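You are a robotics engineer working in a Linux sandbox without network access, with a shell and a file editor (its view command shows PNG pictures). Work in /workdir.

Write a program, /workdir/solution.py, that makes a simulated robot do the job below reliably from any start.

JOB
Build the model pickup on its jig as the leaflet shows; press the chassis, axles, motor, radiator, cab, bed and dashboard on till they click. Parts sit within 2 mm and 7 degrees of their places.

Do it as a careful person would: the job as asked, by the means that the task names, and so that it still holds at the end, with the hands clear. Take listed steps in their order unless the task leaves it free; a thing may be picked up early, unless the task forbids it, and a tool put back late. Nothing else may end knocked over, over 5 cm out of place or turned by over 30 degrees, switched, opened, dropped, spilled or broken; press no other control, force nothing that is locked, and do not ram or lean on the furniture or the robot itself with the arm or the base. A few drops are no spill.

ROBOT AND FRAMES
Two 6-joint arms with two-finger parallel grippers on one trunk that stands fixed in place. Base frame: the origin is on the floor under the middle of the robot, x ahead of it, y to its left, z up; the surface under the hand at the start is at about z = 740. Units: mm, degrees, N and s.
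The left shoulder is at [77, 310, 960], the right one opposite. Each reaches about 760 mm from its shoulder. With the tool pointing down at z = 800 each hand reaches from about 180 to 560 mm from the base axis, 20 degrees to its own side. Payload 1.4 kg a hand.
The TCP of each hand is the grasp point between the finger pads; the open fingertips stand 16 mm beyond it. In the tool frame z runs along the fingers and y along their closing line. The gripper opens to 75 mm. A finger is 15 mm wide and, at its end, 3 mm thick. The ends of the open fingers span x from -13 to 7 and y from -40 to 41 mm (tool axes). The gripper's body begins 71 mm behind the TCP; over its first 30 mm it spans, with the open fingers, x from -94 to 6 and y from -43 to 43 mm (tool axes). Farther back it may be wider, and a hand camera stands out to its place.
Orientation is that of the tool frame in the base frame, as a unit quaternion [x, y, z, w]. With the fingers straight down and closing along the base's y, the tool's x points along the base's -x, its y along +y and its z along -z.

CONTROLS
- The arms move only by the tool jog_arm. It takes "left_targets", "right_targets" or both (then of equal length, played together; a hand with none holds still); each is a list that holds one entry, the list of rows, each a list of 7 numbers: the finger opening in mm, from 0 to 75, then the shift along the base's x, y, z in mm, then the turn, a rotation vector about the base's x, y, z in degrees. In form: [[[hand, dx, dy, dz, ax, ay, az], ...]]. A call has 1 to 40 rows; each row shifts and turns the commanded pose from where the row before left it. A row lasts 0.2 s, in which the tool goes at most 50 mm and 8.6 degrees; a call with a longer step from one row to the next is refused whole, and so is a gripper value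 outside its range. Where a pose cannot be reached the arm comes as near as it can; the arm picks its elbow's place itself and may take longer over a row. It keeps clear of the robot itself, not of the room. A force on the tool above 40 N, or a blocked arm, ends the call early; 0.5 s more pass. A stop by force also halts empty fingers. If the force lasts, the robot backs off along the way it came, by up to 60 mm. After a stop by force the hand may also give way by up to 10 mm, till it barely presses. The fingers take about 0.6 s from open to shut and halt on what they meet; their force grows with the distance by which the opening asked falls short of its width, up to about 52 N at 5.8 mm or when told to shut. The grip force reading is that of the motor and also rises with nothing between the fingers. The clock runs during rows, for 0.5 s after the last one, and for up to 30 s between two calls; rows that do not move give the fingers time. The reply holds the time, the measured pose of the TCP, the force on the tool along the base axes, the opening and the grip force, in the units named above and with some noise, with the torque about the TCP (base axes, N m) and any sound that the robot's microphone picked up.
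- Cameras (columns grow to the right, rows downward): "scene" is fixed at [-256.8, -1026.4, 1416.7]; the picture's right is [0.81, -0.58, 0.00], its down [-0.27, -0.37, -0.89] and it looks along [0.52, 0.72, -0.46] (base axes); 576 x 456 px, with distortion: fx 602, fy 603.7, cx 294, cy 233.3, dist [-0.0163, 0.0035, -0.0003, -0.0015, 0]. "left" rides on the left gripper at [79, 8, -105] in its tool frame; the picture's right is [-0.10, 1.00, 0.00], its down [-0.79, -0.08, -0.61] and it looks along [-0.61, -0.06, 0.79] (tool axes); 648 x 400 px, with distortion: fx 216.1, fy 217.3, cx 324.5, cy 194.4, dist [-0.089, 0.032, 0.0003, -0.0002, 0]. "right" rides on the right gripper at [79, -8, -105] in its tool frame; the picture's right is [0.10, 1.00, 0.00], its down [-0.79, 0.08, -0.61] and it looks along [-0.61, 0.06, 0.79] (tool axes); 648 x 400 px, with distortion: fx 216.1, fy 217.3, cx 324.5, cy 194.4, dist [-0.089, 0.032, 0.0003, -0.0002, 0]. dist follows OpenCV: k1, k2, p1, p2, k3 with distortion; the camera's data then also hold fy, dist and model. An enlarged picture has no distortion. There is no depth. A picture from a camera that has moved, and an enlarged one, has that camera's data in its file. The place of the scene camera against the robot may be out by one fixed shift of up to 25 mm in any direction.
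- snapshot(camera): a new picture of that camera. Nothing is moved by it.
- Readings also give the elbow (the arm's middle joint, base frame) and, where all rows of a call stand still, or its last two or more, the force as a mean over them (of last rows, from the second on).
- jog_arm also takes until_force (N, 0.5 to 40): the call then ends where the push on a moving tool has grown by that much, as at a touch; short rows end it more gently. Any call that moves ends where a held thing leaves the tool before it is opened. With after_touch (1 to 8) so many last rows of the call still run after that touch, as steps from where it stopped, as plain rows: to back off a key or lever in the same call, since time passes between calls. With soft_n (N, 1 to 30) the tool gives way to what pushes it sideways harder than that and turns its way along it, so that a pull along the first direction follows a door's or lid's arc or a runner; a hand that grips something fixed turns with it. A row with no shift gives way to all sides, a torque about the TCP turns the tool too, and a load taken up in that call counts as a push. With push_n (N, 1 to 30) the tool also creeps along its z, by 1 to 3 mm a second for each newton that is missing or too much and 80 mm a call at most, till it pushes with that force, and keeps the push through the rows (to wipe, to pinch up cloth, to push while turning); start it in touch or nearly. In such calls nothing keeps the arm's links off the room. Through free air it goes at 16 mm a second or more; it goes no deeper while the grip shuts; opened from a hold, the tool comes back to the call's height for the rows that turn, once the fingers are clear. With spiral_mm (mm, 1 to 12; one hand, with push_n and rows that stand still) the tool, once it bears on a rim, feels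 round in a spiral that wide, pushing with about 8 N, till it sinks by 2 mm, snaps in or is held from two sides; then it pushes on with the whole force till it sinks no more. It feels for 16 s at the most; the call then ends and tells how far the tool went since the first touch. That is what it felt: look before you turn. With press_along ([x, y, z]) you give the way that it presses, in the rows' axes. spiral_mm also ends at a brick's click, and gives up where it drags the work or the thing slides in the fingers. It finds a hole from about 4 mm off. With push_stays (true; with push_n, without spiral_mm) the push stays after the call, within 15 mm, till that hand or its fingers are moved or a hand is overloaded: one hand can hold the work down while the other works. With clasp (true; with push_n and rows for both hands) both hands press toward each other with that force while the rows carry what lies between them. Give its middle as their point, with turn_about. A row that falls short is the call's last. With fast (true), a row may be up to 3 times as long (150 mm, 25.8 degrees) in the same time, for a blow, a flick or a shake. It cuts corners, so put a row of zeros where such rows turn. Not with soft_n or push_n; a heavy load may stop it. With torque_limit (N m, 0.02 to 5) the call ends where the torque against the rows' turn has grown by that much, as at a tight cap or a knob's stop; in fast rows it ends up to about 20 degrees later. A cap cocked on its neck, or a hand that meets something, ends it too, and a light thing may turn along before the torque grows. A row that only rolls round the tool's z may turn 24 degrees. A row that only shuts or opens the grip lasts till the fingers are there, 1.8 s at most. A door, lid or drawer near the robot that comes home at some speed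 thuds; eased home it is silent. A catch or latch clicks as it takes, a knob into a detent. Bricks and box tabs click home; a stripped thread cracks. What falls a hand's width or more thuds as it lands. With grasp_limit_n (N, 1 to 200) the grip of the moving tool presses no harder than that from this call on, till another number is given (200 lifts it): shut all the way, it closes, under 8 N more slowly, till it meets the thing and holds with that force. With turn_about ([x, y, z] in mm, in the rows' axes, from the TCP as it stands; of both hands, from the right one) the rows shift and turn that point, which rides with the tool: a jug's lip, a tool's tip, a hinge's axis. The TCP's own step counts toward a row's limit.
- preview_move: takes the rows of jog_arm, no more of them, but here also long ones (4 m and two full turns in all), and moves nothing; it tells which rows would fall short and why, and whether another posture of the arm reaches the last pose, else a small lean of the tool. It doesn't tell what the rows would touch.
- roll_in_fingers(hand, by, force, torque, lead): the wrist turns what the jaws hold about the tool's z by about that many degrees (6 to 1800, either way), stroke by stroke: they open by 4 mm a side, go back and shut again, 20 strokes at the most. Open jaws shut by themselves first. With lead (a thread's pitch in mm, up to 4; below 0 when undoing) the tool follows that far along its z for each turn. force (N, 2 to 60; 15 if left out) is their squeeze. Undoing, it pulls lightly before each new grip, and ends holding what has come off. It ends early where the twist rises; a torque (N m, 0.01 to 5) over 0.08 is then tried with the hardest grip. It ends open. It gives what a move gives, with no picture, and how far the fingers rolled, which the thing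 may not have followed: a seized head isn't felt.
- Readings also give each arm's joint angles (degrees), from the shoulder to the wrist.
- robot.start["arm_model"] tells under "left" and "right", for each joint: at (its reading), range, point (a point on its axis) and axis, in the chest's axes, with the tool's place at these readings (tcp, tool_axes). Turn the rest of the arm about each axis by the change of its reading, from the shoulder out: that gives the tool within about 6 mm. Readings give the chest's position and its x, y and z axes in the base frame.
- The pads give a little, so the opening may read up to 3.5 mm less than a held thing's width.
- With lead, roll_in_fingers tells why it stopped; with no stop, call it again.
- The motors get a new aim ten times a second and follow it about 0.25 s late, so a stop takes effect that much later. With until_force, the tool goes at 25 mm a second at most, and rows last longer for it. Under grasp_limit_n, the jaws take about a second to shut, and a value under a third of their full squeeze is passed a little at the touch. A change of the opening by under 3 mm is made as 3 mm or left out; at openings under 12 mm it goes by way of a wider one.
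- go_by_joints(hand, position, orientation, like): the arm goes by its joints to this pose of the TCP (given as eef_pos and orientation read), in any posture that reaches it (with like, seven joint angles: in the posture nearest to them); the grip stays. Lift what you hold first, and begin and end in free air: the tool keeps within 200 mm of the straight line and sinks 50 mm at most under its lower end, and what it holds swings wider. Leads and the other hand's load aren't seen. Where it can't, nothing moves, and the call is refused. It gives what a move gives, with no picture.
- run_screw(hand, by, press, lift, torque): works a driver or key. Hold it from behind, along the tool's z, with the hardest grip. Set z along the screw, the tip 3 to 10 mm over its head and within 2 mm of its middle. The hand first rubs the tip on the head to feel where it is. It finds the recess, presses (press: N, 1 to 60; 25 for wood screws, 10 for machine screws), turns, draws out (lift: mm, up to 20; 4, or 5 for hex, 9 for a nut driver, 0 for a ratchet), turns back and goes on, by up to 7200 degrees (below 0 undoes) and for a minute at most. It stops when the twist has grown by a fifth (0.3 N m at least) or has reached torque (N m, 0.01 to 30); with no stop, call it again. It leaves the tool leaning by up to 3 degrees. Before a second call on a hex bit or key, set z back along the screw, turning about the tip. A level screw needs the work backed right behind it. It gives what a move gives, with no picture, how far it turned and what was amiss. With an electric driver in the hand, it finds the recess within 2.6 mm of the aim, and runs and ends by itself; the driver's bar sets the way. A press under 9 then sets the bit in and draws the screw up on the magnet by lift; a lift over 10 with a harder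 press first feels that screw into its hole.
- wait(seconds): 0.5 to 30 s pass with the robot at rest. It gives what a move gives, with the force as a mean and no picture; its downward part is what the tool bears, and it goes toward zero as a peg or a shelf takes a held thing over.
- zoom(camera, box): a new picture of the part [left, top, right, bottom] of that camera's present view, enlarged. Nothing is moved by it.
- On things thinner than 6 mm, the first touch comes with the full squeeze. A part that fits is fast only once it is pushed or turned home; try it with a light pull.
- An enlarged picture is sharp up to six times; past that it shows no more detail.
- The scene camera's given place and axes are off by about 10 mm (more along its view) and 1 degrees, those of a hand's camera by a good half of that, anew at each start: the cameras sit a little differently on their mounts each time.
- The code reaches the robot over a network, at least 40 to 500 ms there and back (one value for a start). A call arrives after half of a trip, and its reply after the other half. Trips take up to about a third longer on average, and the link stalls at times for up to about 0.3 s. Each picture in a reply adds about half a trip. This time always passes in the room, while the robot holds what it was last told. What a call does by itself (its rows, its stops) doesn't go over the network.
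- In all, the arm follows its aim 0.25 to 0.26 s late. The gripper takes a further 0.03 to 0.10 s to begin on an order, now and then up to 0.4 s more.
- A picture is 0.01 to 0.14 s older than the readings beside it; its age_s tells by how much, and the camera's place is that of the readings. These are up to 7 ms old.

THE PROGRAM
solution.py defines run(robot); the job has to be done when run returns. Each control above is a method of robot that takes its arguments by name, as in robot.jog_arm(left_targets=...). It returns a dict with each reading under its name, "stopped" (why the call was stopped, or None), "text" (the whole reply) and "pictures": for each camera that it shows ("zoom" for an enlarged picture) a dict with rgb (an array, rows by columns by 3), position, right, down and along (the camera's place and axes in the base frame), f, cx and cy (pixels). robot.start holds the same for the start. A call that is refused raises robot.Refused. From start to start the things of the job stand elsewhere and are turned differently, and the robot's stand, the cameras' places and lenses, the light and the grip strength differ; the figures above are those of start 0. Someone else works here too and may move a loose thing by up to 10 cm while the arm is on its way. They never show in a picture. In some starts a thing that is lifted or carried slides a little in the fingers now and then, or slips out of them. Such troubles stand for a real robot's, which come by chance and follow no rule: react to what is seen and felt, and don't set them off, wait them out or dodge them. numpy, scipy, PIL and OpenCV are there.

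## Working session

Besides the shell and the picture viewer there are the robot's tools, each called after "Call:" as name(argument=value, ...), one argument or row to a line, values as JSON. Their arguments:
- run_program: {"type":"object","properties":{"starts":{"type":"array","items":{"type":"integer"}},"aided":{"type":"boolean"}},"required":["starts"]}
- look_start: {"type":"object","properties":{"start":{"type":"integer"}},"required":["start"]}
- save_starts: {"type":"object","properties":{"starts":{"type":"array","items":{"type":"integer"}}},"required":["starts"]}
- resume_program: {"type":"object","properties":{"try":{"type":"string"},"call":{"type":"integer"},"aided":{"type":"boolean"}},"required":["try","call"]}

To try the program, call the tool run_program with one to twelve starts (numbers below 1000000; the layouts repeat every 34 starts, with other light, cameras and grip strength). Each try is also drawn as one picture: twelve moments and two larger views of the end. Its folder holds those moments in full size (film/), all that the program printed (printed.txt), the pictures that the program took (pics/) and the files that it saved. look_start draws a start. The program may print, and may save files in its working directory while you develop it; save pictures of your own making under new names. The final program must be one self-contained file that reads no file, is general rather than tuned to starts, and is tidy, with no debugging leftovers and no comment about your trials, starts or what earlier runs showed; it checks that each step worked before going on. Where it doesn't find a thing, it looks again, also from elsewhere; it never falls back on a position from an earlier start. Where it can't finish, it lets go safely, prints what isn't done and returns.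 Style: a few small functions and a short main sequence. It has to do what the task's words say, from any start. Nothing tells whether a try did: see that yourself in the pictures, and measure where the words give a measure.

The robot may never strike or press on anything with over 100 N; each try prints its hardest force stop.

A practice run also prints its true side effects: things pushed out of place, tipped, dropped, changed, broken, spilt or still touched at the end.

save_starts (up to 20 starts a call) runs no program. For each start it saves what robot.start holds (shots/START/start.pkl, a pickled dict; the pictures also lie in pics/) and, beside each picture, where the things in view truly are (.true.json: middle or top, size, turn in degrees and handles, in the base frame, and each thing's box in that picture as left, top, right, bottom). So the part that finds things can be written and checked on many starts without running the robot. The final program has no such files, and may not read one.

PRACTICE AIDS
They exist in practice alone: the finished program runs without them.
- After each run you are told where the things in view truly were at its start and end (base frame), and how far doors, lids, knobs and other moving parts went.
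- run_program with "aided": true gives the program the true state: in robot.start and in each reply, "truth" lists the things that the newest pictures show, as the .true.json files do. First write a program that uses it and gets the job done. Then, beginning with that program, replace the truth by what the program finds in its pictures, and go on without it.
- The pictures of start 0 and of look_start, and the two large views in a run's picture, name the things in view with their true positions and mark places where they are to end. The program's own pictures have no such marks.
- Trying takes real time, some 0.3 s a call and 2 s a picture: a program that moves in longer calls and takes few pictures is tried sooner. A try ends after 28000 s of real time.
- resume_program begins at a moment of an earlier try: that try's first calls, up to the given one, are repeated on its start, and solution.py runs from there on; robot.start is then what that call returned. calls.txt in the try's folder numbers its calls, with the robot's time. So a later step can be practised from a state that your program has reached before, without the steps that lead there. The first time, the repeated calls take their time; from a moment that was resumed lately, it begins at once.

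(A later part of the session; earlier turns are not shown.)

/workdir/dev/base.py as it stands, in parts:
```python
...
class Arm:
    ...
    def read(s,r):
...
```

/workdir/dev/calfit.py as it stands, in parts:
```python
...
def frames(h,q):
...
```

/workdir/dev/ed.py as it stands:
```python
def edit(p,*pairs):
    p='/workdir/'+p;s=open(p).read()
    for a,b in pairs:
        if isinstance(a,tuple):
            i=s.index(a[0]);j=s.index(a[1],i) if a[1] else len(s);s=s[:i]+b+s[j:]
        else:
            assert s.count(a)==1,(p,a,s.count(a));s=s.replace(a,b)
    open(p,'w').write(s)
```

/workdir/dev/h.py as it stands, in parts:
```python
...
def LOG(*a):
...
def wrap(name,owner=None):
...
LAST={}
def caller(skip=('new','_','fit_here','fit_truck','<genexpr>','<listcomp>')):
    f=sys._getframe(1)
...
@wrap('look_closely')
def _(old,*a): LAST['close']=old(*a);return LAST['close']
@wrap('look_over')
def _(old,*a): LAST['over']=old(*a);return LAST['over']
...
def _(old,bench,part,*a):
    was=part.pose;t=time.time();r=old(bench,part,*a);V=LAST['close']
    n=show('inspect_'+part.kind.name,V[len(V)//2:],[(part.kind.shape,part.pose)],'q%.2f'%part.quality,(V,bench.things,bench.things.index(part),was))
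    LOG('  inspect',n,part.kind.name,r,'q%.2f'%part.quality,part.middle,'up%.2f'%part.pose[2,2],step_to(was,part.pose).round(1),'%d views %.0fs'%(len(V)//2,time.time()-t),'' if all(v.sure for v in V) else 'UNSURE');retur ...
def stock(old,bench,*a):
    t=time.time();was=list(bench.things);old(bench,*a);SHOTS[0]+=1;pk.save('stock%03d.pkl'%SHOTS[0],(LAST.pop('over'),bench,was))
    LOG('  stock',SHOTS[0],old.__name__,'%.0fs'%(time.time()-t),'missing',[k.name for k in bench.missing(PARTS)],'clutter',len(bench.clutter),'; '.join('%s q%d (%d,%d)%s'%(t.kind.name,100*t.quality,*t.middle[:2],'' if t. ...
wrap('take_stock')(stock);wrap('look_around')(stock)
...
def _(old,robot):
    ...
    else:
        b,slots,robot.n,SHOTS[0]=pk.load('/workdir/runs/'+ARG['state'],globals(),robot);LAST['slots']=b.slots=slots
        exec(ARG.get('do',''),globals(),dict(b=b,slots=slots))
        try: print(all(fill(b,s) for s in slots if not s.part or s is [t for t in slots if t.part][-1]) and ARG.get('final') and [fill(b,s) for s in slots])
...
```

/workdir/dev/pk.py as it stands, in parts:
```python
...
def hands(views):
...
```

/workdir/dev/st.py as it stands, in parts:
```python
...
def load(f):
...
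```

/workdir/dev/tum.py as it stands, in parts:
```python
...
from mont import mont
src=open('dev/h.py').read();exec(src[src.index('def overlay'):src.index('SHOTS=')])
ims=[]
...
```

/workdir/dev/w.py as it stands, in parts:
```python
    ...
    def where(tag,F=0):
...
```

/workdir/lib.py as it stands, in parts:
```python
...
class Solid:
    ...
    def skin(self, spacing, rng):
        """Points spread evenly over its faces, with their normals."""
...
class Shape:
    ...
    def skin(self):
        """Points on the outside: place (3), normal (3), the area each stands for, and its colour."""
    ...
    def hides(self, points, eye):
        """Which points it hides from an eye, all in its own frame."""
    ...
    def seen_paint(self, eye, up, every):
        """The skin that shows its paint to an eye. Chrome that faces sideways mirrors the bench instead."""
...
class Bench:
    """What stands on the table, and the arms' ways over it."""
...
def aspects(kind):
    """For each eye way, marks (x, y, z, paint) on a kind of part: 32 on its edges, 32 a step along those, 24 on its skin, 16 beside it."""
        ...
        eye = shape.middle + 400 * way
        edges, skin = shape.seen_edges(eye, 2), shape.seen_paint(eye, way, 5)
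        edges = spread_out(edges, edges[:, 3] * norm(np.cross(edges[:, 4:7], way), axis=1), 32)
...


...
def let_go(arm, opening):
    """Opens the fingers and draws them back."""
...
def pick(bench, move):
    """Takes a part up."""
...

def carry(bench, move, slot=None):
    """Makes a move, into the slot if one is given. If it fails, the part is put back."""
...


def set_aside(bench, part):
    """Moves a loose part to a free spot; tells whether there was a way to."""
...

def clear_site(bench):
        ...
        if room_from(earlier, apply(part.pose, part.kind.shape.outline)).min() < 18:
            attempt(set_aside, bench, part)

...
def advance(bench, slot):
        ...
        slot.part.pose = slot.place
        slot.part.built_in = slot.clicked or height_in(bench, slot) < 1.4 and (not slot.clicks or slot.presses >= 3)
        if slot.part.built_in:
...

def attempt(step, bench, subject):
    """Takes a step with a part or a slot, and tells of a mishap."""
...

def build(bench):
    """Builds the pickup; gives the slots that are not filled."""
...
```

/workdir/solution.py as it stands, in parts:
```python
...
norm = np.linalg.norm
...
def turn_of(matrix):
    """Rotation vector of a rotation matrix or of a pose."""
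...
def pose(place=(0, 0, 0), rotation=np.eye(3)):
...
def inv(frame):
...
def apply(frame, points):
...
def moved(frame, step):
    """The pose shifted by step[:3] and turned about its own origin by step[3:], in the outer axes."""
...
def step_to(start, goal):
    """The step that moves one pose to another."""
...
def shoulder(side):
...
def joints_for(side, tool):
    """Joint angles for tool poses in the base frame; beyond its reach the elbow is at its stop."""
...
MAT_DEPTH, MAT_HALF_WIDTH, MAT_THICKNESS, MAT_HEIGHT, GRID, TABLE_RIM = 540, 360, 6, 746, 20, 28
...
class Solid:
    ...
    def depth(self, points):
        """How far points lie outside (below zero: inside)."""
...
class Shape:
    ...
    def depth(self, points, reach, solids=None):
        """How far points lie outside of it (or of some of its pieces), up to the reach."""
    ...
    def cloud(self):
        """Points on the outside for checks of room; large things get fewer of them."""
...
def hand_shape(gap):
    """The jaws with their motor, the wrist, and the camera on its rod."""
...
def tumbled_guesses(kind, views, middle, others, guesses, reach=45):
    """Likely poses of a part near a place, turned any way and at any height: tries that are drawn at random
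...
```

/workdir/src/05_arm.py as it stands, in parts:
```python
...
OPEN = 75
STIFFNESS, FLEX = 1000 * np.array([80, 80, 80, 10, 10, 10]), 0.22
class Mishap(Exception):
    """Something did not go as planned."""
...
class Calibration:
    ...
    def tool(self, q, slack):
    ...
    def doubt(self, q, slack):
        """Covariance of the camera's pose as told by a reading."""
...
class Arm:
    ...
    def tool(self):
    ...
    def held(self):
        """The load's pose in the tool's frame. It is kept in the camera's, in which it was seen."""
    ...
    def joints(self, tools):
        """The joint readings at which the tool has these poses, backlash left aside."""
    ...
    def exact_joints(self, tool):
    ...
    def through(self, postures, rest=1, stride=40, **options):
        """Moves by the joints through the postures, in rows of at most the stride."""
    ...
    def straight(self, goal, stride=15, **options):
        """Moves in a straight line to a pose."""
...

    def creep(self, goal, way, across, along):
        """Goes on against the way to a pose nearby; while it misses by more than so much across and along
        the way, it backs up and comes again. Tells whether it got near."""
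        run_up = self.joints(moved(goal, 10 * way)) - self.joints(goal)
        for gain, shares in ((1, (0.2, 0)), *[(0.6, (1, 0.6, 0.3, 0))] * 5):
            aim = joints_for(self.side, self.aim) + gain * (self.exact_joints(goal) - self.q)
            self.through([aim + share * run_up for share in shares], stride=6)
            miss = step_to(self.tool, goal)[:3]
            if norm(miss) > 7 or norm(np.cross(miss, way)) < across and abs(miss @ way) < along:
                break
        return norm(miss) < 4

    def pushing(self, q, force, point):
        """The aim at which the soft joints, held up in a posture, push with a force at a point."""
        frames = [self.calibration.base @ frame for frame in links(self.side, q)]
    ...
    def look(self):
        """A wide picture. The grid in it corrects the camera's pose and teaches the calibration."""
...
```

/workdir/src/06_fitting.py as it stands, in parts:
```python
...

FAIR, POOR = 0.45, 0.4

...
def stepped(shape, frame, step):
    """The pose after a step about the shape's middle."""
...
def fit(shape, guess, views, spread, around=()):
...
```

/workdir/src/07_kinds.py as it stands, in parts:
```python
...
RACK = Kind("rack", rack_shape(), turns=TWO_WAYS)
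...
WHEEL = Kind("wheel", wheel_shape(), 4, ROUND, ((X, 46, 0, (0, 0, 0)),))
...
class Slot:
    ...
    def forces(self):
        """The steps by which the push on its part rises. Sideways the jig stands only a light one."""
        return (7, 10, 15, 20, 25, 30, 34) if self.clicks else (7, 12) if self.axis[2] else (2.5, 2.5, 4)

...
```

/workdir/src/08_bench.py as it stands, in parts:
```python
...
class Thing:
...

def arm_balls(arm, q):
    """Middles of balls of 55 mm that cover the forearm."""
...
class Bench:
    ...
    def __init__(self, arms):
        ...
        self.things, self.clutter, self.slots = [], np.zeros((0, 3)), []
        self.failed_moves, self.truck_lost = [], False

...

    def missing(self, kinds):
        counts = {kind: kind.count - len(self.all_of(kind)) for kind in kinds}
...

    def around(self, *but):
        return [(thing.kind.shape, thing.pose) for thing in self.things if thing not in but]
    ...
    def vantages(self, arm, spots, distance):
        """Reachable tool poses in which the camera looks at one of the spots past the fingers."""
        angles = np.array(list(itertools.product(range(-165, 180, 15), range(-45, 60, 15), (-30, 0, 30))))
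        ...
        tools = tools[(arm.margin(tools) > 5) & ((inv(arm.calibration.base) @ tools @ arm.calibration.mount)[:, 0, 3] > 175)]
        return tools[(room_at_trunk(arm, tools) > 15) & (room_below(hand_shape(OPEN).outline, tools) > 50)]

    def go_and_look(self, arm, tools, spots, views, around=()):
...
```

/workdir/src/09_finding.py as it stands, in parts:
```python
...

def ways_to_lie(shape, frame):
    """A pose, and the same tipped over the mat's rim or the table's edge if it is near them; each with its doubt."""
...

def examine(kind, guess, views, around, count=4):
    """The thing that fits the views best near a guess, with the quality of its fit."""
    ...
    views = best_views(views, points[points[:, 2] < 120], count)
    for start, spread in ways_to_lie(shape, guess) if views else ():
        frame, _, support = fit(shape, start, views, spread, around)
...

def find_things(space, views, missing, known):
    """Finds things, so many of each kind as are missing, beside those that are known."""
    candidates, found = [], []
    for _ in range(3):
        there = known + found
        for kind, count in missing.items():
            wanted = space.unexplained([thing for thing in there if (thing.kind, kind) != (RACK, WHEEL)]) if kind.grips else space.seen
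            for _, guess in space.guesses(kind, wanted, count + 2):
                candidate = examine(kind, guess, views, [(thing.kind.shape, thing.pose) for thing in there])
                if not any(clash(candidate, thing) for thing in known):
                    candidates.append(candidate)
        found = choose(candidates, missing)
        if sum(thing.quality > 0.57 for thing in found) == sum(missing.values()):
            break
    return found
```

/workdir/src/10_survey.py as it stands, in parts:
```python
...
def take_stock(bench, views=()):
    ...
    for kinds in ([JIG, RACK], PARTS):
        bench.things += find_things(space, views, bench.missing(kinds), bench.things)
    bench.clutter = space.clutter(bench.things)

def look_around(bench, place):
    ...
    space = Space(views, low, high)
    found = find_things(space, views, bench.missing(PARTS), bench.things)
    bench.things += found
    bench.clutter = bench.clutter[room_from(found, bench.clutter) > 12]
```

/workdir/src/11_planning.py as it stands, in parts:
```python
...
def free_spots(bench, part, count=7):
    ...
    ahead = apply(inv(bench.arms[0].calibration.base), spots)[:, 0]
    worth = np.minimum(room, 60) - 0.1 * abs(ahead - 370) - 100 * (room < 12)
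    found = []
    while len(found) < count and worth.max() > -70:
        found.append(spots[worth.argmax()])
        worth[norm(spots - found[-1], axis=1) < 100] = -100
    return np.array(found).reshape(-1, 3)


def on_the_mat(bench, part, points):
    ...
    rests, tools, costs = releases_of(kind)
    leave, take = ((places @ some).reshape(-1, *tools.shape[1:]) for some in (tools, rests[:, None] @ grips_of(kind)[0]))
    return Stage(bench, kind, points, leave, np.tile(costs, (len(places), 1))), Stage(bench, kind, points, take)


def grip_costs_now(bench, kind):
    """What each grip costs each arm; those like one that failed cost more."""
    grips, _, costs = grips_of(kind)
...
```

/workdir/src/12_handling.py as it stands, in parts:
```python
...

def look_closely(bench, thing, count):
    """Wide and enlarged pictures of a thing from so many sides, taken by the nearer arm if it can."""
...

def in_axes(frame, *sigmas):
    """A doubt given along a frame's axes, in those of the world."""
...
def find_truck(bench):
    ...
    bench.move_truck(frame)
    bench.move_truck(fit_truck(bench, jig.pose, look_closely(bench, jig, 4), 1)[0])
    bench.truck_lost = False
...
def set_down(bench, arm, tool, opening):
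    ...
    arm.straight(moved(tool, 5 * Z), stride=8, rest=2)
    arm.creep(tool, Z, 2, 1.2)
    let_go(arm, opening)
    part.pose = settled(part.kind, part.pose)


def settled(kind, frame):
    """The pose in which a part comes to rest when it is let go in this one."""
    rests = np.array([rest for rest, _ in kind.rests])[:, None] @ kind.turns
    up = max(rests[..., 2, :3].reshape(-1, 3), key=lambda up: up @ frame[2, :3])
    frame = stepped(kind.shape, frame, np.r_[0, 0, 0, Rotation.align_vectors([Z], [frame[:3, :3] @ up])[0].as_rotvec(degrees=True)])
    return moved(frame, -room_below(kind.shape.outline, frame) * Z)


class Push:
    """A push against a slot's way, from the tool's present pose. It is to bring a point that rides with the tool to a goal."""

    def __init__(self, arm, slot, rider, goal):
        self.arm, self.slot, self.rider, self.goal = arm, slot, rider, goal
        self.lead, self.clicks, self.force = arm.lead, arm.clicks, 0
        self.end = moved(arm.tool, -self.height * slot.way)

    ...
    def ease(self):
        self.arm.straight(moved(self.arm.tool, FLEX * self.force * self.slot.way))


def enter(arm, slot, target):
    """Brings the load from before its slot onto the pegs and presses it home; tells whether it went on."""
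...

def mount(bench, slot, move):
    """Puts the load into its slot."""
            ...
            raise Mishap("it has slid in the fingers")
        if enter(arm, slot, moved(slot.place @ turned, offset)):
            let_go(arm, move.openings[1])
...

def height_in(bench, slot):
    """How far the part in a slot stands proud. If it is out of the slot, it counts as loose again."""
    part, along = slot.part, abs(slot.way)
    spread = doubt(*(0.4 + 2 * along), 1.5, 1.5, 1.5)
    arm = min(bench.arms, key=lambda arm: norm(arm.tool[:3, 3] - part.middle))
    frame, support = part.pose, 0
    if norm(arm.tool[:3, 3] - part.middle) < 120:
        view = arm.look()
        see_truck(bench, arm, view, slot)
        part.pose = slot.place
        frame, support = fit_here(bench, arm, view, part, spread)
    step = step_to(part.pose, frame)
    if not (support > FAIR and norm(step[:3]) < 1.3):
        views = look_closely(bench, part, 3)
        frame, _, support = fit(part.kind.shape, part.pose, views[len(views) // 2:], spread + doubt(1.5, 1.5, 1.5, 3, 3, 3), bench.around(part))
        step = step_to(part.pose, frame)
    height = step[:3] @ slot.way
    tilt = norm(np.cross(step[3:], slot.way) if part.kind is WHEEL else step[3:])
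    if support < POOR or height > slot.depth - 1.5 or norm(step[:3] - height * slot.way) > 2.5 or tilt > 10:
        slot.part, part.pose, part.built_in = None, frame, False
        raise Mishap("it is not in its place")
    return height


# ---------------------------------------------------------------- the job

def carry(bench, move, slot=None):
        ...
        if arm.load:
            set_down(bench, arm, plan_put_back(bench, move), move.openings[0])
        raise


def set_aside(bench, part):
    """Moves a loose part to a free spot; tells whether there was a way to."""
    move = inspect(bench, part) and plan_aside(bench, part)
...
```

```bash
cd /workdir; tar czf backup/$(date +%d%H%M).tgz src dev/*.py; cat > /tmp/e.py <<'E'
import sys;sys.path.insert(0,'dev')
from ed import edit
edit('src/05_arm.py',
(("    def creep(self, goal","    def pushing("),'''    def creep(self, goal, way, across, along):
        """Goes on against the way to a pose nearby; while it misses by more than so much across and along
        the way, it backs up and comes again, unless something holds it up. Tells whether it got near."""
        run_up = self.joints(moved(goal, 10 * way)) - self.joints(goal)
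        for gain, shares in ((1, (0.2, 0)), *[(0.6, (1, 0.6, 0.3, 0))] * 6):
            aim = joints_for(self.side, self.aim) + gain * (self.exact_joints(goal) - self.q)
            self.through([aim + share * run_up for share in shares], stride=6)
            miss = step_to(self.tool, goal)[:3]
            held_up = miss @ way < -3 and step_to(self.aim, self.reading)[:3] @ way > 10
            if held_up or norm(np.cross(miss, way)) < across and abs(miss @ way) < along:
                break
        return norm(miss) < 4

'''))
edit('src/06_fitting.py',("FAIR, POOR = 0.45, 0.4","GOOD, FAIR, POOR = 0.58, 0.45, 0.4"))
edit('src/07_kinds.py',("(7, 12) if self.axis[2]","(5, 10) if self.axis[2]"))
edit('src/08_bench.py',
("        self.failed_moves, self.truck_lost = [], False","        self.suspects, self.failed_moves, self.truck_lost = [], [], False"),
('''def arm_balls(arm, q):''','''def settled(kind, frame):
    """The pose in which a part comes to rest on the bare bench when it is let go in this one."""
    rests = np.array([rest for rest, _ in kind.rests])[:, None] @ kind.turns
    up = max(rests[..., 2, :3].reshape(-1, 3), key=lambda up: up @ frame[2, :3])
    frame = stepped(kind.shape, frame, np.r_[0, 0, 0, Rotation.align_vectors([Z], [frame[:3, :3] @ up])[0].as_rotvec(degrees=True)])
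    return moved(frame, -room_below(kind.shape.outline, frame) * Z)


def drop_of(thing, points):
    """How far a thing can fall before it meets the bench or the points."""
    heights = np.arange(0, room_below(thing.kind.shape.outline, thing.pose) + 2, 2)
    return next((height for height in heights if room_in(thing.kind.shape, moved(thing.pose, -height * Z), points, 2) < 1), max(heights, default=0))


def arm_balls(arm, q):'''),
('''        return tools[(room_at_trunk(arm, tools) > 15) & (room_below(hand_shape(OPEN).outline, tools) > 50)]
''','''        tools = tools[(room_at_trunk(arm, tools) > 15) & (room_below(hand_shape(OPEN).outline, tools) > 50)]
        mat = np.array([(x, y, 0) for x in range(30, 331, 60) for y in range(-330, 331, 60)])
        return tools[worth_of_sight(tools @ arm.calibration.mount, mat)[0].sum(1) > 3]
'''),
("Reachable tool poses in which the camera looks at one of the spots past the fingers.","Reachable tool poses in which the camera looks at one of the spots past the fingers, and sees some of the mat."))
edit('src/09_finding.py',
(("def ways_to_lie(","def examine("),'''def askew(kind, frame):
    """Whether a pose is none in which a kind of thing lies flat on the bench."""
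    return norm(step_to(frame, settled(kind, frame))) > 5


def ways_to_lie(kind, frame):
    """A pose, and the same tipped over the mat's rim or the table's edge if it is near them; each with its doubt."""
    shape, found = kind.shape, []
    if askew(kind, frame):
        return [(frame, doubt(1.5, 1.5, 1.5, *[100 / shape.radius] * 3))]
    middle, corners = apply(frame, shape.middle), apply(frame, shape.outline)
    for outward, rim, height in RIMS:
        beyond = corners @ outward - rim
        if beyond.min() < 4 and middle @ outward - rim > -6:
            for tilt in (0, 11, 22):
                tipped = stepped(shape, frame, np.r_[0, 0, 0, tilt * np.cross(Z, outward)])
                lowest = (apply(tipped, shape.outline)[:, 2].min() + MAT_THICKNESS) if tilt and not height else 0
                found.append((moved(tipped, -lowest * Z), doubt(2.5, 2.5, 2.5, 5, 5, 6)))
    loose = np.clip(shape.radius / 25, 1.5, 6)
    spread = doubt(loose, loose, 2 if kind is WHEEL else 0.6, *np.minimum((1, 1, 5), np.array((50, 50, 200)) / shape.radius))
    return found or [(frame, spread)]


'''),
("ways_to_lie(shape, guess) if views","ways_to_lie(kind, guess) if views"),
(("def find_things(",None),'''def find_things(space, views, missing, known):
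    """Finds things, so many of each kind as are missing, beside those that are known. Gives them, and as
    suspects the other candidates for which there is room, best first."""
    candidates, found = [], []
    for _ in range(3):
        there = known + found
        for kind, count in missing.items():
            wanted = space.unexplained([thing for thing in there if (thing.kind, kind) != (RACK, WHEEL)]) if kind.grips else space.seen
            for _, guess in space.guesses(kind, wanted, count + 2):
                candidate = examine(kind, guess, views, [(thing.kind.shape, thing.pose) for thing in there])
                if not any(clash(candidate, thing) for thing in known):
                    candidates.append(candidate)
        found = choose(candidates, missing)
        if sum(thing.quality > GOOD for thing in found) == sum(missing.values()):
            break
    suspects = []
    for candidate in sorted(candidates, key=lambda thing: -thing.quality):
        rivals = found + [suspect for suspect in suspects if suspect.kind is candidate.kind]
        if candidate.quality > 0.28 and not any(clash(candidate, thing) for thing in rivals):
            suspects.append(candidate)
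    return found, suspects
'''))
edit('src/10_survey.py',
('''        bench.things += find_things(space, views, bench.missing(kinds), bench.things)
''','''        found, bench.suspects = find_things(space, views, bench.missing(kinds), bench.things)
        bench.things += found
'''),
('''    found = find_things(space, views, bench.missing(PARTS), bench.things)
    bench.things += found
    bench.clutter = bench.clutter[room_from(found, bench.clutter) > 12]
''','''    found, bench.suspects = find_things(space, views, bench.missing(PARTS), bench.things)
    bench.add(found)
'''))
edit('src/08_bench.py',('''    def missing(self, kinds):''','''    def add(self, things):
        self.things += things
        self.clutter = self.clutter[room_from(things, self.clutter) > 12]

    def missing(self, kinds):'''))
edit('src/11_planning.py',
('''    worth = np.minimum(room, 60) - 0.1 * abs(ahead - 370) - 100 * (room < 12)
    found = []
    while len(found) < count and worth.max() > -70:
        found.append(spots[worth.argmax()])
        worth[norm(spots - found[-1], axis=1) < 100] = -100
    return np.array(found).reshape(-1, 3)
''','''    worth = np.minimum(room, 60) - 0.1 * abs(ahead - 370) - 100 * (room < 12)
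    found = []
    while len(found) < 3 or len(found) < count and worth.max() > -70:
        found.append(spots[worth.argmax()])
        worth[norm(spots - found[-1], axis=1) < 100] = -np.inf
    return np.array(found)
'''),
('''    leave, take = ((places @ some).reshape(-1, *tools.shape[1:]) for some in (tools, rests[:, None] @ grips_of(kind)[0]))
    return Stage(bench, kind, points, leave, np.tile(costs, (len(places), 1))), Stage(bench, kind, points, take)
''','''    leave, take = ((places @ some).reshape(-1, *tools.shape[1:]) for some in (tools, rests[:, None] @ grips_of(kind)[0]))
    others = np.vstack([points, *(apply(thing.pose, thing.kind.shape.cloud) for thing in bench.model)])
    taken = cKDTree(others[:, :2] - 0).query(apply((places[:, 0] @ rests).reshape(-1, 4, 4), kind.shape.cloud[::9])[..., :2], distance_upper_bound=8)[0]
    costs = np.where(np.isfinite(taken).any(1)[:, None], np.inf, np.tile(costs, (len(places), 1)))
    return Stage(bench, kind, points, leave, costs), Stage(bench, kind, points, take)
'''.replace(' - 0)',')')))
edit('src/12_handling.py',
(("def look_closely(","def in_axes("),'''def look_closely(bench, thing, count, known=()):
    """Wide and enlarged pictures of a thing from so many new sides, taken by the nearer arm if it can."""
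    wide, close = [], []
    for arm in sorted(bench.arms, key=lambda arm: norm(apply(arm.calibration.base, shoulder(arm.side)) - thing.middle)):
        for distance in (140, 200):
            tools = bench.vantages(arm, [thing.middle], distance + thing.kind.shape.radius) if len(wide) < count else ()
            for _ in range(count - len(wide) if len(tools) else 0):
                view = bench.go_and_look(arm, tools, thing.samples, [*known, *wide], bench.around(thing))
                if view:
                    wide.append(view)
                    close.append(close_up(arm, view, thing.kind.shape, thing.pose))
    return wide, close


def likeliest(bench, thing, guesses, views, count):
    """The fits of a thing near the guesses, best first. Those that would float or lie inside of others come to nothing."""
    found, points = [examine(thing.kind, guess, views, bench.around(thing), count) for guess in guesses], bench.points(thing)
    for one in found:
        sunk = max((np.mean(other.kind.shape.depth(apply(inv(other.pose), one.inner[::5]), 1) < 0) for other in bench.beside(thing)), default=0)
        one.quality -= (sunk > 0.1 or drop_of(one, points) > 6) + 0.04 * askew(one.kind, one.pose)
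    return sorted(found, key=lambda one: -one.evidence)


def inspect(bench, thing, count=2):
    """Makes sure how a thing lies, also if it has shifted or tumbled; tells whether it is there."""
    kind = thing.kind
    for _ in range(3):
        (wide, close), middle, reach = look_closely(bench, thing, count), thing.middle[:2].round(), 50 + round(kind.shape.radius)
        space = Space(wide + close, middle - reach, middle + reach)
        wanted = space.unexplained(bench.beside(thing)) & (norm(space.places - middle, axis=-1) < 40)
        guesses = [thing.pose] + [guess for _, guess in space.guesses(kind, wanted, 3)]
        guesses += [stepped(kind.shape, guess, np.r_[0, 0, 0, 180 * Z]) for guess in guesses if kind is not WHEEL]
        found = likeliest(bench, thing, guesses, wide + close, count)
        if found[0].quality < GOOD and kind.grips and wide:
            wide, close = (some + more for some, more in zip((wide, close), look_closely(bench, thing, 2, wide)))
            guesses = [one.pose for one in found[:4]]
            guesses += tumbled_guesses(kind, wide, thing.middle, bench.beside(thing), guesses)
            found = likeliest(bench, thing, guesses, wide + close, 4)
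        if found[0].quality < FAIR:
            return False
        shift, thing.pose, thing.quality = norm(found[0].middle - thing.middle), found[0].pose, found[0].quality
        if shift < 8:
            return True
    return False


def find_again(bench, kind):
    """Looks closely at the suspects of a kind, till one proves to be it."""
    for suspect in [suspect for suspect in bench.suspects if suspect.kind is kind][:3]:
        bench.suspects.remove(suspect)
        if kind in bench.missing(PARTS) and inspect(bench, suspect):
            bench.add([suspect])


def locate(bench, kind, near):
    """The thing of a kind, not yet built in, that lies nearest to a place. It has just been seen closely."""
    for searches in range(4):
        find_again(bench, kind)
        things = [thing for thing in bench.all_of(kind) if not thing.built_in]
        if things:
            thing = min(things, key=lambda thing: norm(thing.middle - near))
            if inspect(bench, thing, 2 if thing.loose else 4):
                return thing
            bench.things.remove(thing)
            look_around(bench, thing.middle)
        elif searches < 2:
            take_stock(bench)
    raise Mishap(f"no {kind.name} is to be seen")


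'''),
("fit_truck(bench, jig.pose, look_closely(bench, jig, 4), 1)","fit_truck(bench, jig.pose, look_closely(bench, jig, 4)[1], 1)"),
(("def settled(kind","class Push:"),""),
('''    arm.creep(tool, Z, 2, 1.2)
    let_go''','''    arm.creep(tool, Z, 2, 1.2)
    arm.through([arm.joints(moved(arm.tool, -2 * Z)) + arm.lead])
    let_go'''),
('''        self.arm.straight(moved(self.arm.tool, FLEX * self.force * self.slot.way))
''','''        """Takes the push off, leaving the part where it is."""
        self.arm.straight(moved(self.arm.tool, 0.5 * FLEX * self.force * self.slot.way))
'''),
(("def enter(arm","def mount("),'''def proud(bench, arm, view, slot, part):
    """How far a part that should be in a slot is seen to stand out of it; not a number if it is not seen there."""
    frame, support = fit_here(bench, arm, view, part, doubt(*(0.6 + 2 * abs(slot.way)), 1.5, 1.5, 1.5))
    step = step_to(part.pose, frame)[:3]
    return step @ slot.way if support > FAIR and norm(np.cross(step, slot.way)) < 2 else np.nan


def enter(bench, arm, slot, target):
    """Brings the load from before its slot onto the pegs and presses it home; tells whether it is heard or seen to be on."""
    def tool_at(height):
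        return moved(target, height * slot.way) @ inv(arm.held)

    arm.through([arm.exact_joints(tool_at(height)) for height in (LIFT + 3, LIFT - 5)], stride=4)
    arm.creep(tool_at(LIFT - 8), slot.way, 1, 2)
    arm.look()
    entered = arm.creep(tool_at(slot.depth + 2), slot.way, 0.55, 2)
    if entered:
        push = Push(arm, slot, arm.held[:3, 3], target[:3, 3])
        entered = push.seek(slot.depth)
        if entered:
            push.press()
        push.ease()
        arm.load.pose = slot.place @ min(slot.kind.turns, key=lambda alike: norm(turn_of(inv(target) @ slot.place @ alike)))
    if slot.clicked or entered and proud(bench, arm, arm.look(), slot, arm.load) < slot.depth - 2:
        return True
    arm.straight(tool_at(LIFT), stride=8)
    return False


'''),
("if enter(arm, slot, moved(","if enter(bench, arm, slot, moved("),
(("def height_in(","# ---------------------------------------------------------------- the job"),'''def height_in(bench, slot):
    """How far the part in a slot stands proud. If it is out of the slot, it counts as loose again."""
    part = slot.part
    arm = min(bench.arms, key=lambda arm: norm(arm.tool[:3, 3] - part.middle))
    if norm(arm.tool[:3, 3] - part.middle) < 120:
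        view = arm.look()
        see_truck(bench, arm, view, slot)
        part.pose = slot.place
        height = proud(bench, arm, view, slot, part)
        if abs(height) < 1.3:
            return height
    spread = doubt(*(1.5 + 1.4 * abs(slot.way)), 3, 3, 3)
    frame, _, support = fit(part.kind.shape, part.pose, look_closely(bench, part, 3)[1], spread, bench.around(part))
    step = step_to(part.pose, frame)
    height = step[:3] @ slot.way
    tilt = norm(np.cross(step[3:], slot.way) if part.kind is WHEEL else step[3:])
    if support < POOR or height > slot.depth - 1.5 or norm(step[:3] - height * slot.way) > 2.5 or tilt > 10:
        slot.part, part.pose, part.built_in = None, frame, False
        raise Mishap("it is not in its place")
    return height


'''),
('''            set_down(bench, arm, plan_put_back(bench, move), move.openings[0])
        raise
''','''            set_down(bench, arm, plan_put_back(bench, move), move.openings[0])
        raise
    finally:
        if not (arm.load or slot and slot.part):
            move.part.pose = moved(move.part.pose, -drop_of(move.part, bench.points(move.part)) * Z)
'''))
edit('src/08_bench.py',('''    def around(self, *but):''','''    def beside(self, thing):
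        """The other things, which it cannot reach into. The wheels stand in slots of the rack."""
        return [other for other in self.things if other is not thing and (other.kind, thing.kind) != (RACK, WHEEL)]

    def around(self, *but):'''))
edit('dev/h.py',
("def _(old,*a): LAST['close']=old(*a);return LAST['close']","def _(old,b,t,n,known=()):\n    w,c=old(b,t,n,known);W,C=LAST['close'] if known else([],[]);LAST['close']=W+w,C+c;return w,c"),
("r=old(bench,part,*a);V=LAST['close']","r=old(bench,part,*a);V=sum(LAST['close'],[])"),
("(V,bench.things,bench.things.index(part),was))","(V,[part]+[t for t in bench.things if t is not part],0,was))"),
("'up%.2f'%part.pose[2,2],step_to(was,part.pose).round(1),","'up%.2f'%part.pose[2,2],'ASKEW'*bool(askew(part.kind,part.pose)),step_to(was,part.pose).round(1),"),
("@wrap('look_over')","""@wrap('likeliest')
def _(old,b,t,g,v,n):
    r=old(b,t,g,v,n)
    if r[0].quality<GOOD or n>2: LOG('    likeliest',n,' | '.join('q%.2f (%d,%d,%d) up%.2f'%(o.quality,*o.middle,o.pose[2,2]) for o in r[:4]))
    return r
@wrap('look_over')"""),
("for t in bench.things if t not in was))","for t in bench.things if t not in was),'suspects',' '.join('%s q%d (%d,%d)'%(t.kind.name,100*t.quality,*t.middle[:2]) for t in bench.suspects if t.kind in bench.missing(PARTS)))"),
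("LAST['slots']=b.slots=slots\n","LAST['slots']=b.slots=slots;b.suspects=getattr(b,'suspects',[])\n"))
E
python /tmp/e.py; python build.py dev/h.py; python -m pyflakes solution.py 2>&1 | head; cat dev/st.py; grep -n "find_things\|look_closely" dev/*.py | cut -c1-80
```

```text
python3.13: No module named pyflakes
"""offline: redo take_stock's search on saved views. usage: st.py run/stockNNN.pkl ..."""
import sys,time,resource;sys.path[:0]=['/workdir','/workdir/dev']
import lib,pk
from lib import *
np.set_printoptions(precision=2,suppress=True,linewidth=200)
def load(f):
    V,b,was=pk.load('/workdir/runs/'+f,vars(lib));return pk.hands(V),b,was
def line(things): return '; '.join('%s q%d (%d,%d)%s'%(t.kind.name,100*t.quality,*t.middle[:2],'' if t.pose[2,2]>.99 else ' up%.2f'%t.pose[2,2]) for t in things)
if __name__=='__main__':
    for f in sys.argv[1:]:
        V,b,was=load(f);t=time.time();old=b.things;b.things=list(was) if 'stock001' not in f else [find_leaflet(V[:10])]
        lib.look_over=lambda *a:V
        take_stock(b);print(f,'%.0fs'%(time.time()-t),resource.getrusage(0).ru_maxrss>>10,'MB missing',[k.name for k in b.missing(PARTS+[JIG,RACK])],line(b.things),flush=True)
dev/common.py:69:    import sys;g=globals();f0=g['fit'];i0=g['inspect'];l0=g['lo
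dev/common.py:83:    g['fit'],g['inspect'],g['look_closely']=f,i,l
dev/fw.py:16:look_closely(b,b.all_of(getattr(lib,sys.argv[3]))[0],2)
dev/h.py:60:@wrap('look_closely')
dev/inv.py:12:    fx=find_things(S,V,{LEAFLET:1},[]);fx+=find_things(S,V,{JIG:1,
dev/inv.py:13:    P=find_things(S,V,{k:k.count for k in KINDS if k.grips},fx);o=
dev/x7.py:21:    w,c=look_closely(b,part,2);fit(CHASSIS.shape,goal,c,doubt(1,1,1
```

```bash
cd /workdir; cat > /tmp/e.py <<'E'
import sys;sys.path.insert(0,'dev')
from ed import edit
edit('src/09_finding.py',
('''    return norm(step_to(frame, settled(kind, frame))) > 5
''','''    step = step_to(settled(kind, frame), frame)
    return max(step[2], norm(step[3:])) > 5


def distinct(kind, frames):
    """The poses without those that are much like an earlier one."""
    found = []
    for frame in frames:
        if all(norm(step_to(other @ kind.turns, frame) * np.repeat([1, 0.3], 3), axis=1).min() > 4 for other in found):
            found.append(frame)
    return found
'''))
edit('src/09b_tumbled.py',(("    found = []\n    for frame in frames[np.argsort(-best)]",None),"    return distinct(kind, frames[np.argsort(-best)])[:5]\n"))
edit('src/10_survey.py',
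('''    found, bench.suspects = find_things(space, views, bench.missing(PARTS), bench.things)
    bench.add(found)
''','''    found, suspects = find_things(space, views, bench.missing(PARTS), bench.things)
    bench.add(found)
    bench.suspects[:0] = suspects
'''))
edit('src/12_handling.py',
("slot.place @ min(slot.kind.turns, key=lambda alike: norm(turn_of(inv(target) @ slot.place @ alike)))","slot.place"),
("guesses = [one.pose for one in found[:4]]","guesses = distinct(kind, [one.pose for one in found])[:4]"),
(("def find_again(","def in_axes("),'''def check_suspects(bench, kind):
    """While a part of a kind is missing, looks closely at the best suspects."""
    for suspect in [suspect for suspect in bench.suspects if suspect.kind is kind][:3]:
        if kind in bench.missing(PARTS):
            bench.suspects.remove(suspect)
            bench.add([suspect] if inspect(bench, suspect) else [])


def locate(bench, kind, near):
    """The thing of a kind, not yet built in, that lies nearest to a place. It has just been seen closely."""
    surveyed = False
    for _ in range(4):
        check_suspects(bench, kind)
        things = [thing for thing in bench.all_of(kind) if not thing.built_in]
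        if things:
            thing = min(things, key=lambda thing: norm(thing.middle - near))
            if inspect(bench, thing, 2 if thing.loose else 4):
                return thing
            bench.things.remove(thing)
            look_around(bench, thing.middle)
        elif not surveyed:
            take_stock(bench)
            surveyed = True
    raise Mishap(f"no {kind.name} is to be seen")


'''),
(("def attempt(","def build("),'''def attempt(step, bench, subject, mishaps):
    """Takes a step with a part or a slot; a mishap is told of and added to the list."""
    try:
        return step(bench, subject)
    except Mishap as mishap:
        print(f"{subject.kind.name}: {mishap}")
        mishaps.append(str(mishap))


def fill(bench, slot):
    """Gets a part home in a slot, coping with what goes wrong unless it does so again and again; tells whether it is home."""
    mishaps = []
    return any(attempt(advance, bench, slot, mishaps) for _ in range(20) if max(map(mishaps.count, mishaps), default=0) < 4)


'''),
("attempt(set_aside, bench, part)","attempt(set_aside, bench, part, [])"))
E
python /tmp/e.py; python build.py dev/h.py; python build.py >/dev/null; cat dev/lib.py 2>/dev/null | head -5; cat build.py; cat > dev/insp.py <<'E'
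"""offline: redo inspect on saved views. insp.py 'RUN/o/*inspect*.pkl' ..."""
import sys,glob;sys.path[:0]=['/workdir','/workdir/dev']
from st import *
for f in [f for a in sys.argv[1:] for f in sorted(glob.glob('runs/'+a))]:
    _,_,(V,things,k,was)=pk.load(f,vars(lib));V=pk.hands(V);th=things[k];old=th.pose,th.quality;th.pose=was
    b=Bench([]);b.things=things;n=len(V)//2;calls=[]
    def lc(b,t,c,known=()):
        calls.append(1);return (V[:n],V[n:]) if not known else ([],[])
    lib.look_closely=lc;t=time.time();r=inspect(b,th,min(n,4))
    d=min((norm(d[3:]).round(),norm(d[:3]).round(1)) for d in step_to(old[0]@th.kind.turns,th.pose))
    print(f[9:-4],r,'q%.2f>%.2f'%(old[1],th.quality),'looks',len(calls),'off %g deg %g mm'%d,'ASKEW'*bool(askew(th.kind,th.pose)),'%.1fs'%(time.time()-t),flush=True)
E
export OMP_NUM_THREADS=1 OPENBLAS_NUM_THREADS=1; (python dev/insp.py '042_start44/o/*inspect*.pkl' '042_start35/o/*inspect*.pkl' > /tmp/o1.txt 2>&1 & python dev/insp.py '042_start41/o/*inspect_[rsw][aei]*.pkl' '042_start36/o/102*.pkl' '042_start51/o/096*.pkl' '042_start42/o/*inspect_rad*.pkl' > /tmp/o2.txt 2>&1; wait); cat /tmp/o1.txt /tmp/o2.txt
```

```text
import glob,sys
src=''.join(open(f).read() for f in sorted(glob.glob('/workdir/src/*.py')))
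extra=''.join('\n\n'+open(f).read() for f in sys.argv[1:])
open('/workdir/solution.py','w').write(src+extra)
open('/workdir/lib.py','w').write(src)
start44/o/001_inspect_jig True q0.75>0.75 looks 1 off 0 deg 0 mm  2.7s
start44/o/002_inspect_motor True q0.68>0.68 looks 1 off 0 deg 0 mm  1.5s
start44/o/006_inspect_seat True q0.64>0.64 looks 1 off 0 deg 0 mm  0.8s
start44/o/010_inspect_chassis True q0.81>0.81 looks 1 off 0 deg 0 mm  1.3s
start44/o/014_inspect_axle True q0.70>0.70 looks 1 off 0 deg 0 mm  1.1s
start44/o/019_inspect_axle True q0.73>0.73 looks 1 off 0 deg 0 mm  0.8s
start44/o/024_inspect_wheel True q0.75>0.75 looks 1 off 0 deg 0 mm  0.7s
start44/o/032_inspect_wheel True q0.74>0.74 looks 1 off 0 deg 0 mm  0.7s
start44/o/039_inspect_wheel True q0.81>0.81 looks 1 off 0 deg 0 mm  0.6s
start44/o/046_inspect_wheel True q0.77>0.77 looks 1 off 0 deg 0 mm  0.6s
start44/o/053_inspect_motor True q0.66>0.66 looks 1 off 0 deg 0 mm  1.1s
start44/o/058_inspect_radiator True q0.70>0.70 looks 1 off 0 deg 0 mm  1.1s
start44/o/062_inspect_radiator True q0.66>0.66 looks 1 off 0 deg 0 mm  1.0s
start44/o/066_inspect_radiator True q0.61>0.61 looks 1 off 0 deg 0 mm  0.9s
start44/o/071_inspect_cab True q0.78>0.78 looks 1 off 0 deg 0 mm  1.1s
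start44/o/076_inspect_seat True q0.74>0.74 looks 1 off 0 deg 0 mm  0.8s
start44/o/083_inspect_seat True q0.63>0.63 looks 1 off 0 deg 0 mm  0.9s
start44/o/090_inspect_dashboard True q0.68>0.68 looks 1 off 0 deg 0 mm  1.1s
start44/o/095_inspect_windshield True q0.71>0.71 looks 1 off 0 deg 0 mm  0.9s
start44/o/102_inspect_bed True q0.71>0.71 looks 1 off 0 deg 0 mm  1.1s
start44/o/107_inspect_tank True q0.68>0.68 looks 1 off 0 deg 0 mm  1.0s
start44/o/114_inspect_roll_bar True q0.74>0.74 looks 1 off 0 deg 0 mm  1.3s
start44/o/121_inspect_bumper True q0.67>0.67 looks 1 off 0 deg 0 mm  0.9s
Traceback (most recent call last):
  File "/workdir/dev/insp.py", line 9, in <module>
    lib.look_closely=lc;t=time.time();r=inspect(b,th,min(n,4))
                                        ~~~~~~~^^^^^^^^^^^^^^^
  File "/workdir/lib.py", line 2108, in inspect
    guesses += tumbled_guesses(kind, wide, thing.middle, bench.beside(thing), guesses)
               ~~~~~~~~~~~~~~~^^^^^^^^^^^^^^^^^^^^^^^^^^^^^^^^^^^^^^^^^^^^^^^^^^^^^^^^
  File "/workdir/lib.py", line 1749, in tumbled_guesses
    best = np.concatenate([scores(some) for some in np.array_split(frames, 4)])
                           ~~~~~~^^^^^^
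  File "/workdir/lib.py", line 1739, in scores
    return np.mean([sight.scores(kind, frames) for sight in sights], 0) - sunk(apply(frames, inner)).mean(1)
                    ~~~~~~~~~~~~^^^^^^^^^^^^^^
  File "/workdir/lib.py", line 1709, in scores
    marks, lenses = aspects(kind)[(eyes @ EYE_WAYS.T).argmax(1)], (self.view.lens @ inv(self.view.camera)[:3] @ frames).astype(np.float32)
                    ~~~~~~~^^^^^^
  File "/workdir/lib.py", line 1682, in aspects
    skin, across = spread_out(skin, abs(skin[:, 3:6] @ way), 24), 4 * unit(np.cross(edges[:, 4:7], way))
                   ~~~~~~~~~~^^^^^^^^^^^^^^^^^^^^^^^^^^^^^^^^^^^
  File "/workdir/lib.py", line 1519, in spread_out
    return rows[np.searchsorted(sums, (np.arange(count) + 0.5) / count * sums[-1])]
                                                                         ~~~~^^^^
IndexError: index -1 is out of bounds for axis 0 with size 0
start41/o/067_inspect_radiator True q0.73>0.73 looks 1 off 0 deg 0 mm  2.1s
start41/o/070_inspect_radiator True q0.77>0.77 looks 1 off 0 deg 0 mm  1.0s
start41/o/073_inspect_radiator True q0.76>0.76 looks 1 off 0 deg 0 mm  0.9s
start41/o/077_inspect_radiator True q0.64>0.64 looks 1 off 0 deg 0 mm  0.9s
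start41/o/091_inspect_seat False q0.72>0.72 looks 2 off 0 deg 0 mm  2.4s
start41/o/093_inspect_seat True q0.75>0.75 looks 1 off 0 deg 0 mm  0.9s
start41/o/097_inspect_seat True q0.68>0.68 looks 1 off 0 deg 0 mm  0.8s
start41/o/104_inspect_seat True q0.66>0.66 looks 1 off 0 deg 0 mm  1.0s
start41/o/108_inspect_seat True q0.77>0.77 looks 1 off 0 deg 0 mm  0.8s
start41/o/122_inspect_windshield True q0.66>0.62 looks 1 off 0 deg 0 mm ASKEW 1.6s
start41/o/123_inspect_windshield True q0.66>0.62 looks 1 off 0 deg 0 mm ASKEW 1.5s
start41/o/124_inspect_windshield True q0.66>0.62 looks 1 off 0 deg 0 mm ASKEW 1.5s
start41/o/125_inspect_windshield True q0.66>0.62 looks 1 off 0 deg 0 mm ASKEW 1.5s
start36/o/102_inspect_seat True q0.71>0.66 looks 1 off 1 deg 0.1 mm ASKEW 0.7s
start51/o/096_inspect_seat True q0.70>0.70 looks 3 off 28 deg 5.8 mm ASKEW 2.2s
start42/o/057_inspect_radiator True q0.73>0.73 looks 1 off 0 deg 0 mm  0.9s
start42/o/061_inspect_radiator True q0.68>0.69 looks 3 off 2 deg 0.9 mm  3.4s
start42/o/062_inspect_radiator True q0.69>0.69 looks 1 off 0 deg 0 mm  1.0s
start42/o/063_inspect_radiator True q0.69>0.69 looks 1 off 0 deg 0 mm  1.0s
start42/o/064_inspect_radiator True q0.69>0.69 looks 1 off 0 deg 0 mm  1.0s
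start42/o/065_inspect_radiator True q0.69>0.69 looks 1 off 0 deg 0 mm  1.0s
start42/o/066_inspect_radiator True q0.70>0.70 looks 1 off 0 deg 0 mm  0.9s
start42/o/067_inspect_radiator True q0.69>0.69 looks 1 off 0 deg 0 mm  0.9s
```

```bash
cd /workdir; cat > /tmp/e.py <<'E'
import sys;sys.path.insert(0,'dev')
from ed import edit
edit('src/09b_tumbled.py',("shape.seen_paint(eye, way, 5)","shape.skin[::5][~shape.hides(shape.skin[::5, :3], eye)]"),("abs(skin[:, 3:6] @ way), 24)","(skin[:, 3:6] @ way).clip(0) ** 2, 24)"))
E
python /tmp/e.py; python build.py dev/h.py; export OMP_NUM_THREADS=1 OPENBLAS_NUM_THREADS=1; (python -c "
from lib import *
import time
for k in PARTS: t=time.time();print(k.name,np.isfinite(aspects(k)).all(),round(time.time()-t,1),end='; ')
" > /tmp/o2.txt 2>&1 & python dev/insp.py '042_start44/o/128*inspect*.pkl' '042_start35/o/*inspect*.pkl' '042_start51/o/096*.pkl' '040_start41/o/06[46]_insp*.pkl' '040_start38/o/06[026]_insp*.pkl' '040_start38/o/109_insp*.pkl' > /tmp/o1.txt 2>&1; wait); cat /tmp/o1.txt /tmp/o2.txt | cut -c1-300
```

```text
start44/o/128_inspect_bumper False q0.49>0.49 looks 2 off 1 deg 1.1 mm ASKEW 4.2s
start35/o/001_inspect_jig True q0.72>0.72 looks 1 off 0 deg 0 mm  1.8s
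start35/o/002_inspect_chassis True q0.78>0.78 looks 1 off 0 deg 0 mm  1.4s
start35/o/005_inspect_chassis True q0.78>0.65 looks 2 off 1 deg 72.8 mm  2.6s
start35/o/008_inspect_chassis True q0.54>0.75 looks 2 off 15 deg 4.5 mm ASKEW 3.2s
start51/o/096_inspect_seat True q0.70>0.70 looks 3 off 28 deg 5.8 mm ASKEW 2.3s
start41/o/064_inspect_radiator True q0.49>0.55 looks 2 off 180 deg 1.3 mm  2.4s
start41/o/066_inspect_radiator True q0.49>0.53 looks 2 off 1 deg 0.2 mm  2.3s
start38/o/060_inspect_radiator True q0.78>0.53 looks 4 off 19 deg 57.1 mm ASKEW 5.6s
start38/o/062_inspect_radiator True q0.54>0.50 looks 2 off 0 deg 0.1 mm ASKEW 3.4s
start38/o/066_inspect_radiator True q0.54>0.59 looks 1 off 0 deg 0.3 mm  0.9s
start38/o/109_inspect_tank True q0.46>0.46 looks 2 off 0 deg 0 mm  3.8s
chassis True 0.4; axle True 0.1; wheel True 0.2; motor True 0.5; radiator True 0.2; cab True 0.2; seat True 0.1; dashboard True 0.3; windshield True 0.2; bed True 0.2; tank True 0.2; roll bar True 0.2; bumper True 0.1; 
```

```bash
cd /workdir; grep -n "def height_in" -A24 src/12_handling.py | head -5; cat > /tmp/e.py <<'E'
import sys;sys.path.insert(0,'dev')
from ed import edit
edit('src/12_handling.py',
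("        if found[0].quality < GOOD and kind.grips and wide:\n","        if wide and kind.grips and (found[0].quality < GOOD or any(move.part.kind is kind for move in bench.failed_moves[-1:])):\n"),
(("def proud(","def enter("),'''def proud(slot, frame):
    """How far a part in a pose stands out of a slot; not a number if it is not on its pegs at all."""
    step = min(step_to(slot.place @ slot.kind.turns, frame), key=lambda step: norm(step[3:]))
    height, tilt = step[:3] @ slot.way, norm(np.cross(step[3:], slot.way) if slot.kind is WHEEL else step[3:])
    return height if height < slot.depth - 2 and norm(np.cross(step[:3], slot.way)) < 2.5 and tilt < 10 else np.nan


def seen_proud(bench, arm, view, slot, part):
    """The same for the part that should be in a slot, as seen in the view just taken."""
    part.pose = slot.place
    frame, support = fit_here(bench, arm, view, part, doubt(*(0.6 + 2 * abs(slot.way)), 1.5, 1.5, 1.5))
    return proud(slot, frame) if support > FAIR else np.nan


'''),
("        arm.load.pose = slot.place\n    if slot.clicked or entered and proud(bench, arm, arm.look(), slot, arm.load) < slot.depth - 2:","    if slot.clicked or entered and np.isfinite(seen_proud(bench, arm, arm.look(), slot, arm.load)):"),
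(("def height_in(","# ---------------------------------------------------------------- the job"),'''def height_in(bench, slot):
    """How far the part in a slot stands proud. If it is out of the slot, it counts as loose again."""
    part = slot.part
    arm = min(bench.arms, key=lambda arm: norm(arm.tool[:3, 3] - part.middle))
    if norm(arm.tool[:3, 3] - part.middle) < 120:
        view = arm.look()
        see_truck(bench, arm, view, slot)
        height = seen_proud(bench, arm, view, slot, part)
        if abs(height) < 1.3:
            return height
    if not inspect(bench, part, 3) or np.isnan(proud(slot, part.pose)):
        slot.part, part.built_in = None, False
        raise Mishap("it is not in its place")
    height, part.pose = proud(slot, part.pose), slot.place
    return height


'''),
(("def carry(","def set_aside("),'''def put_back(bench, move):
    """Leaves the load of a failed move on the mat; if there is no way there, on whatever lies below it."""
    arm = move.arm
    try:
        set_down(bench, arm, plan_put_back(bench, move), move.openings[0])
    except Mishap:
        if arm.load:
            arm.load.pose = arm.tool @ arm.held
            arm.straight(moved(arm.tool, -drop_of(arm.load, bench.points(arm.load)) * Z), stride=5)
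            let_go(arm, move.openings[0])


def carry(bench, move, slot=None):
    """Makes a move, into the slot if one is given. If it fails, the part is put back, or expected below where it was lost."""
    try:
        pick(bench, move)
        if slot:
            mount(bench, slot, move)
        else:
            set_down(bench, move.arm, move.target @ move.grip, move.openings[1])
    except Mishap:
        bench.failed_moves.append(move)
        if move.arm.load:
            put_back(bench, move)
        move.part.pose = moved(move.part.pose, -drop_of(move.part, bench.points(move.part)) * Z)
        raise


'''),
("height_in(bench, slot) < 1.4 and (not slot.clicks","height_in(bench, slot) < 1.4 + 0.4 * slot.presses and (not slot.clicks"),
("    except Mishap as mishap:\n        print(f\"The pickup is not built","    except (Mishap, robot.Refused) as mishap:\n        print(f\"The pickup is not built"))
edit('dev/h.py',("skip=('new','_','fit_here',","skip=('new','_','fit_here','seen_proud',"))
E
python /tmp/e.py; sed -n '/^def enter/,/^def mount/p' src/12_handling.py; echo '{"bad":6}' > dev/arg.json; python build.py dev/h.py; python -c "
import ast,builtins,symtable
src=open('lib.py').read();t=symtable.symtable(src,'lib','exec');top={s.get_name() for s in t.get_symbols() if s.is_assigned() or s.is_imported()}
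used=set()
def w(t):
    for s in t.get_symbols():
        if s.is_referenced() and (s.is_global() or t.get_type()=='module'): used.add(s.get_name())
    for c in t.get_children(): w(c)
w(t);print('undefined',used-top-set(dir(builtins)),'unused',top-used)" | tee /dev/null; cat > dev/names.py <<'E'
import builtins,symtable
src=open('/workdir/lib.py').read();t=symtable.symtable(src,'lib','exec');top={s.get_name() for s in t.get_symbols() if s.is_assigned() or s.is_imported()};used=set()
def w(t):
    for s in t.get_symbols():
        if s.is_referenced() and (s.is_global() or t.get_type()=='module'): used.add(s.get_name())
    for c in t.get_children(): w(c)
w(t);print('undefined',used-top-set(dir(builtins)),'unused',top-used)
E
cat > dev/sum.sh <<'E'
#!/bin/bash
# sum.sh NNN : digest of a batch
for d in /workdir/runs/$1_start*; do echo "== ${d##*/} $(grep END $d/log.txt) | $(tail -1 $d/printed.txt | cut -c1-120)"
grep -n "MISHAP\|GIVE\|False\|NONE\|!!\|UNSURE\|likeliest\|missing \['\|ASKEW" $d/log.txt | cut -c1-${2:-170} | head -${3:-14}; done
E
chmod +x dev/sum.sh
```

```text
316:def height_in(bench, slot):
317-    """How far the part in a slot stands proud. If it is out of the slot, it counts as loose again."""
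318-    part = slot.part
319-    arm = min(bench.arms, key=lambda arm: norm(arm.tool[:3, 3] - part.middle))
320-    if norm(arm.tool[:3, 3] - part.middle) < 120:
def enter(bench, arm, slot, target):
    """Brings the load from before its slot onto the pegs and presses it home; tells whether it is heard or seen to be on."""
    def tool_at(height):
        return moved(target, height * slot.way) @ inv(arm.held)

    arm.through([arm.exact_joints(tool_at(height)) for height in (LIFT + 3, LIFT - 5)], stride=4)
    arm.creep(tool_at(LIFT - 8), slot.way, 1, 2)
    arm.look()
    entered = arm.creep(tool_at(slot.depth + 2), slot.way, 0.55, 2)
    if entered:
        push = Push(arm, slot, arm.held[:3, 3], target[:3, 3])
        entered = push.seek(slot.depth)
        if entered:
            push.press()
        push.ease()
    if slot.clicked or entered and np.isfinite(seen_proud(bench, arm, arm.look(), slot, arm.load)):
        return True
    arm.straight(tool_at(LIFT), stride=8)
    return False


def mount(bench, slot, move):
undefined set() unused {'run'}
```

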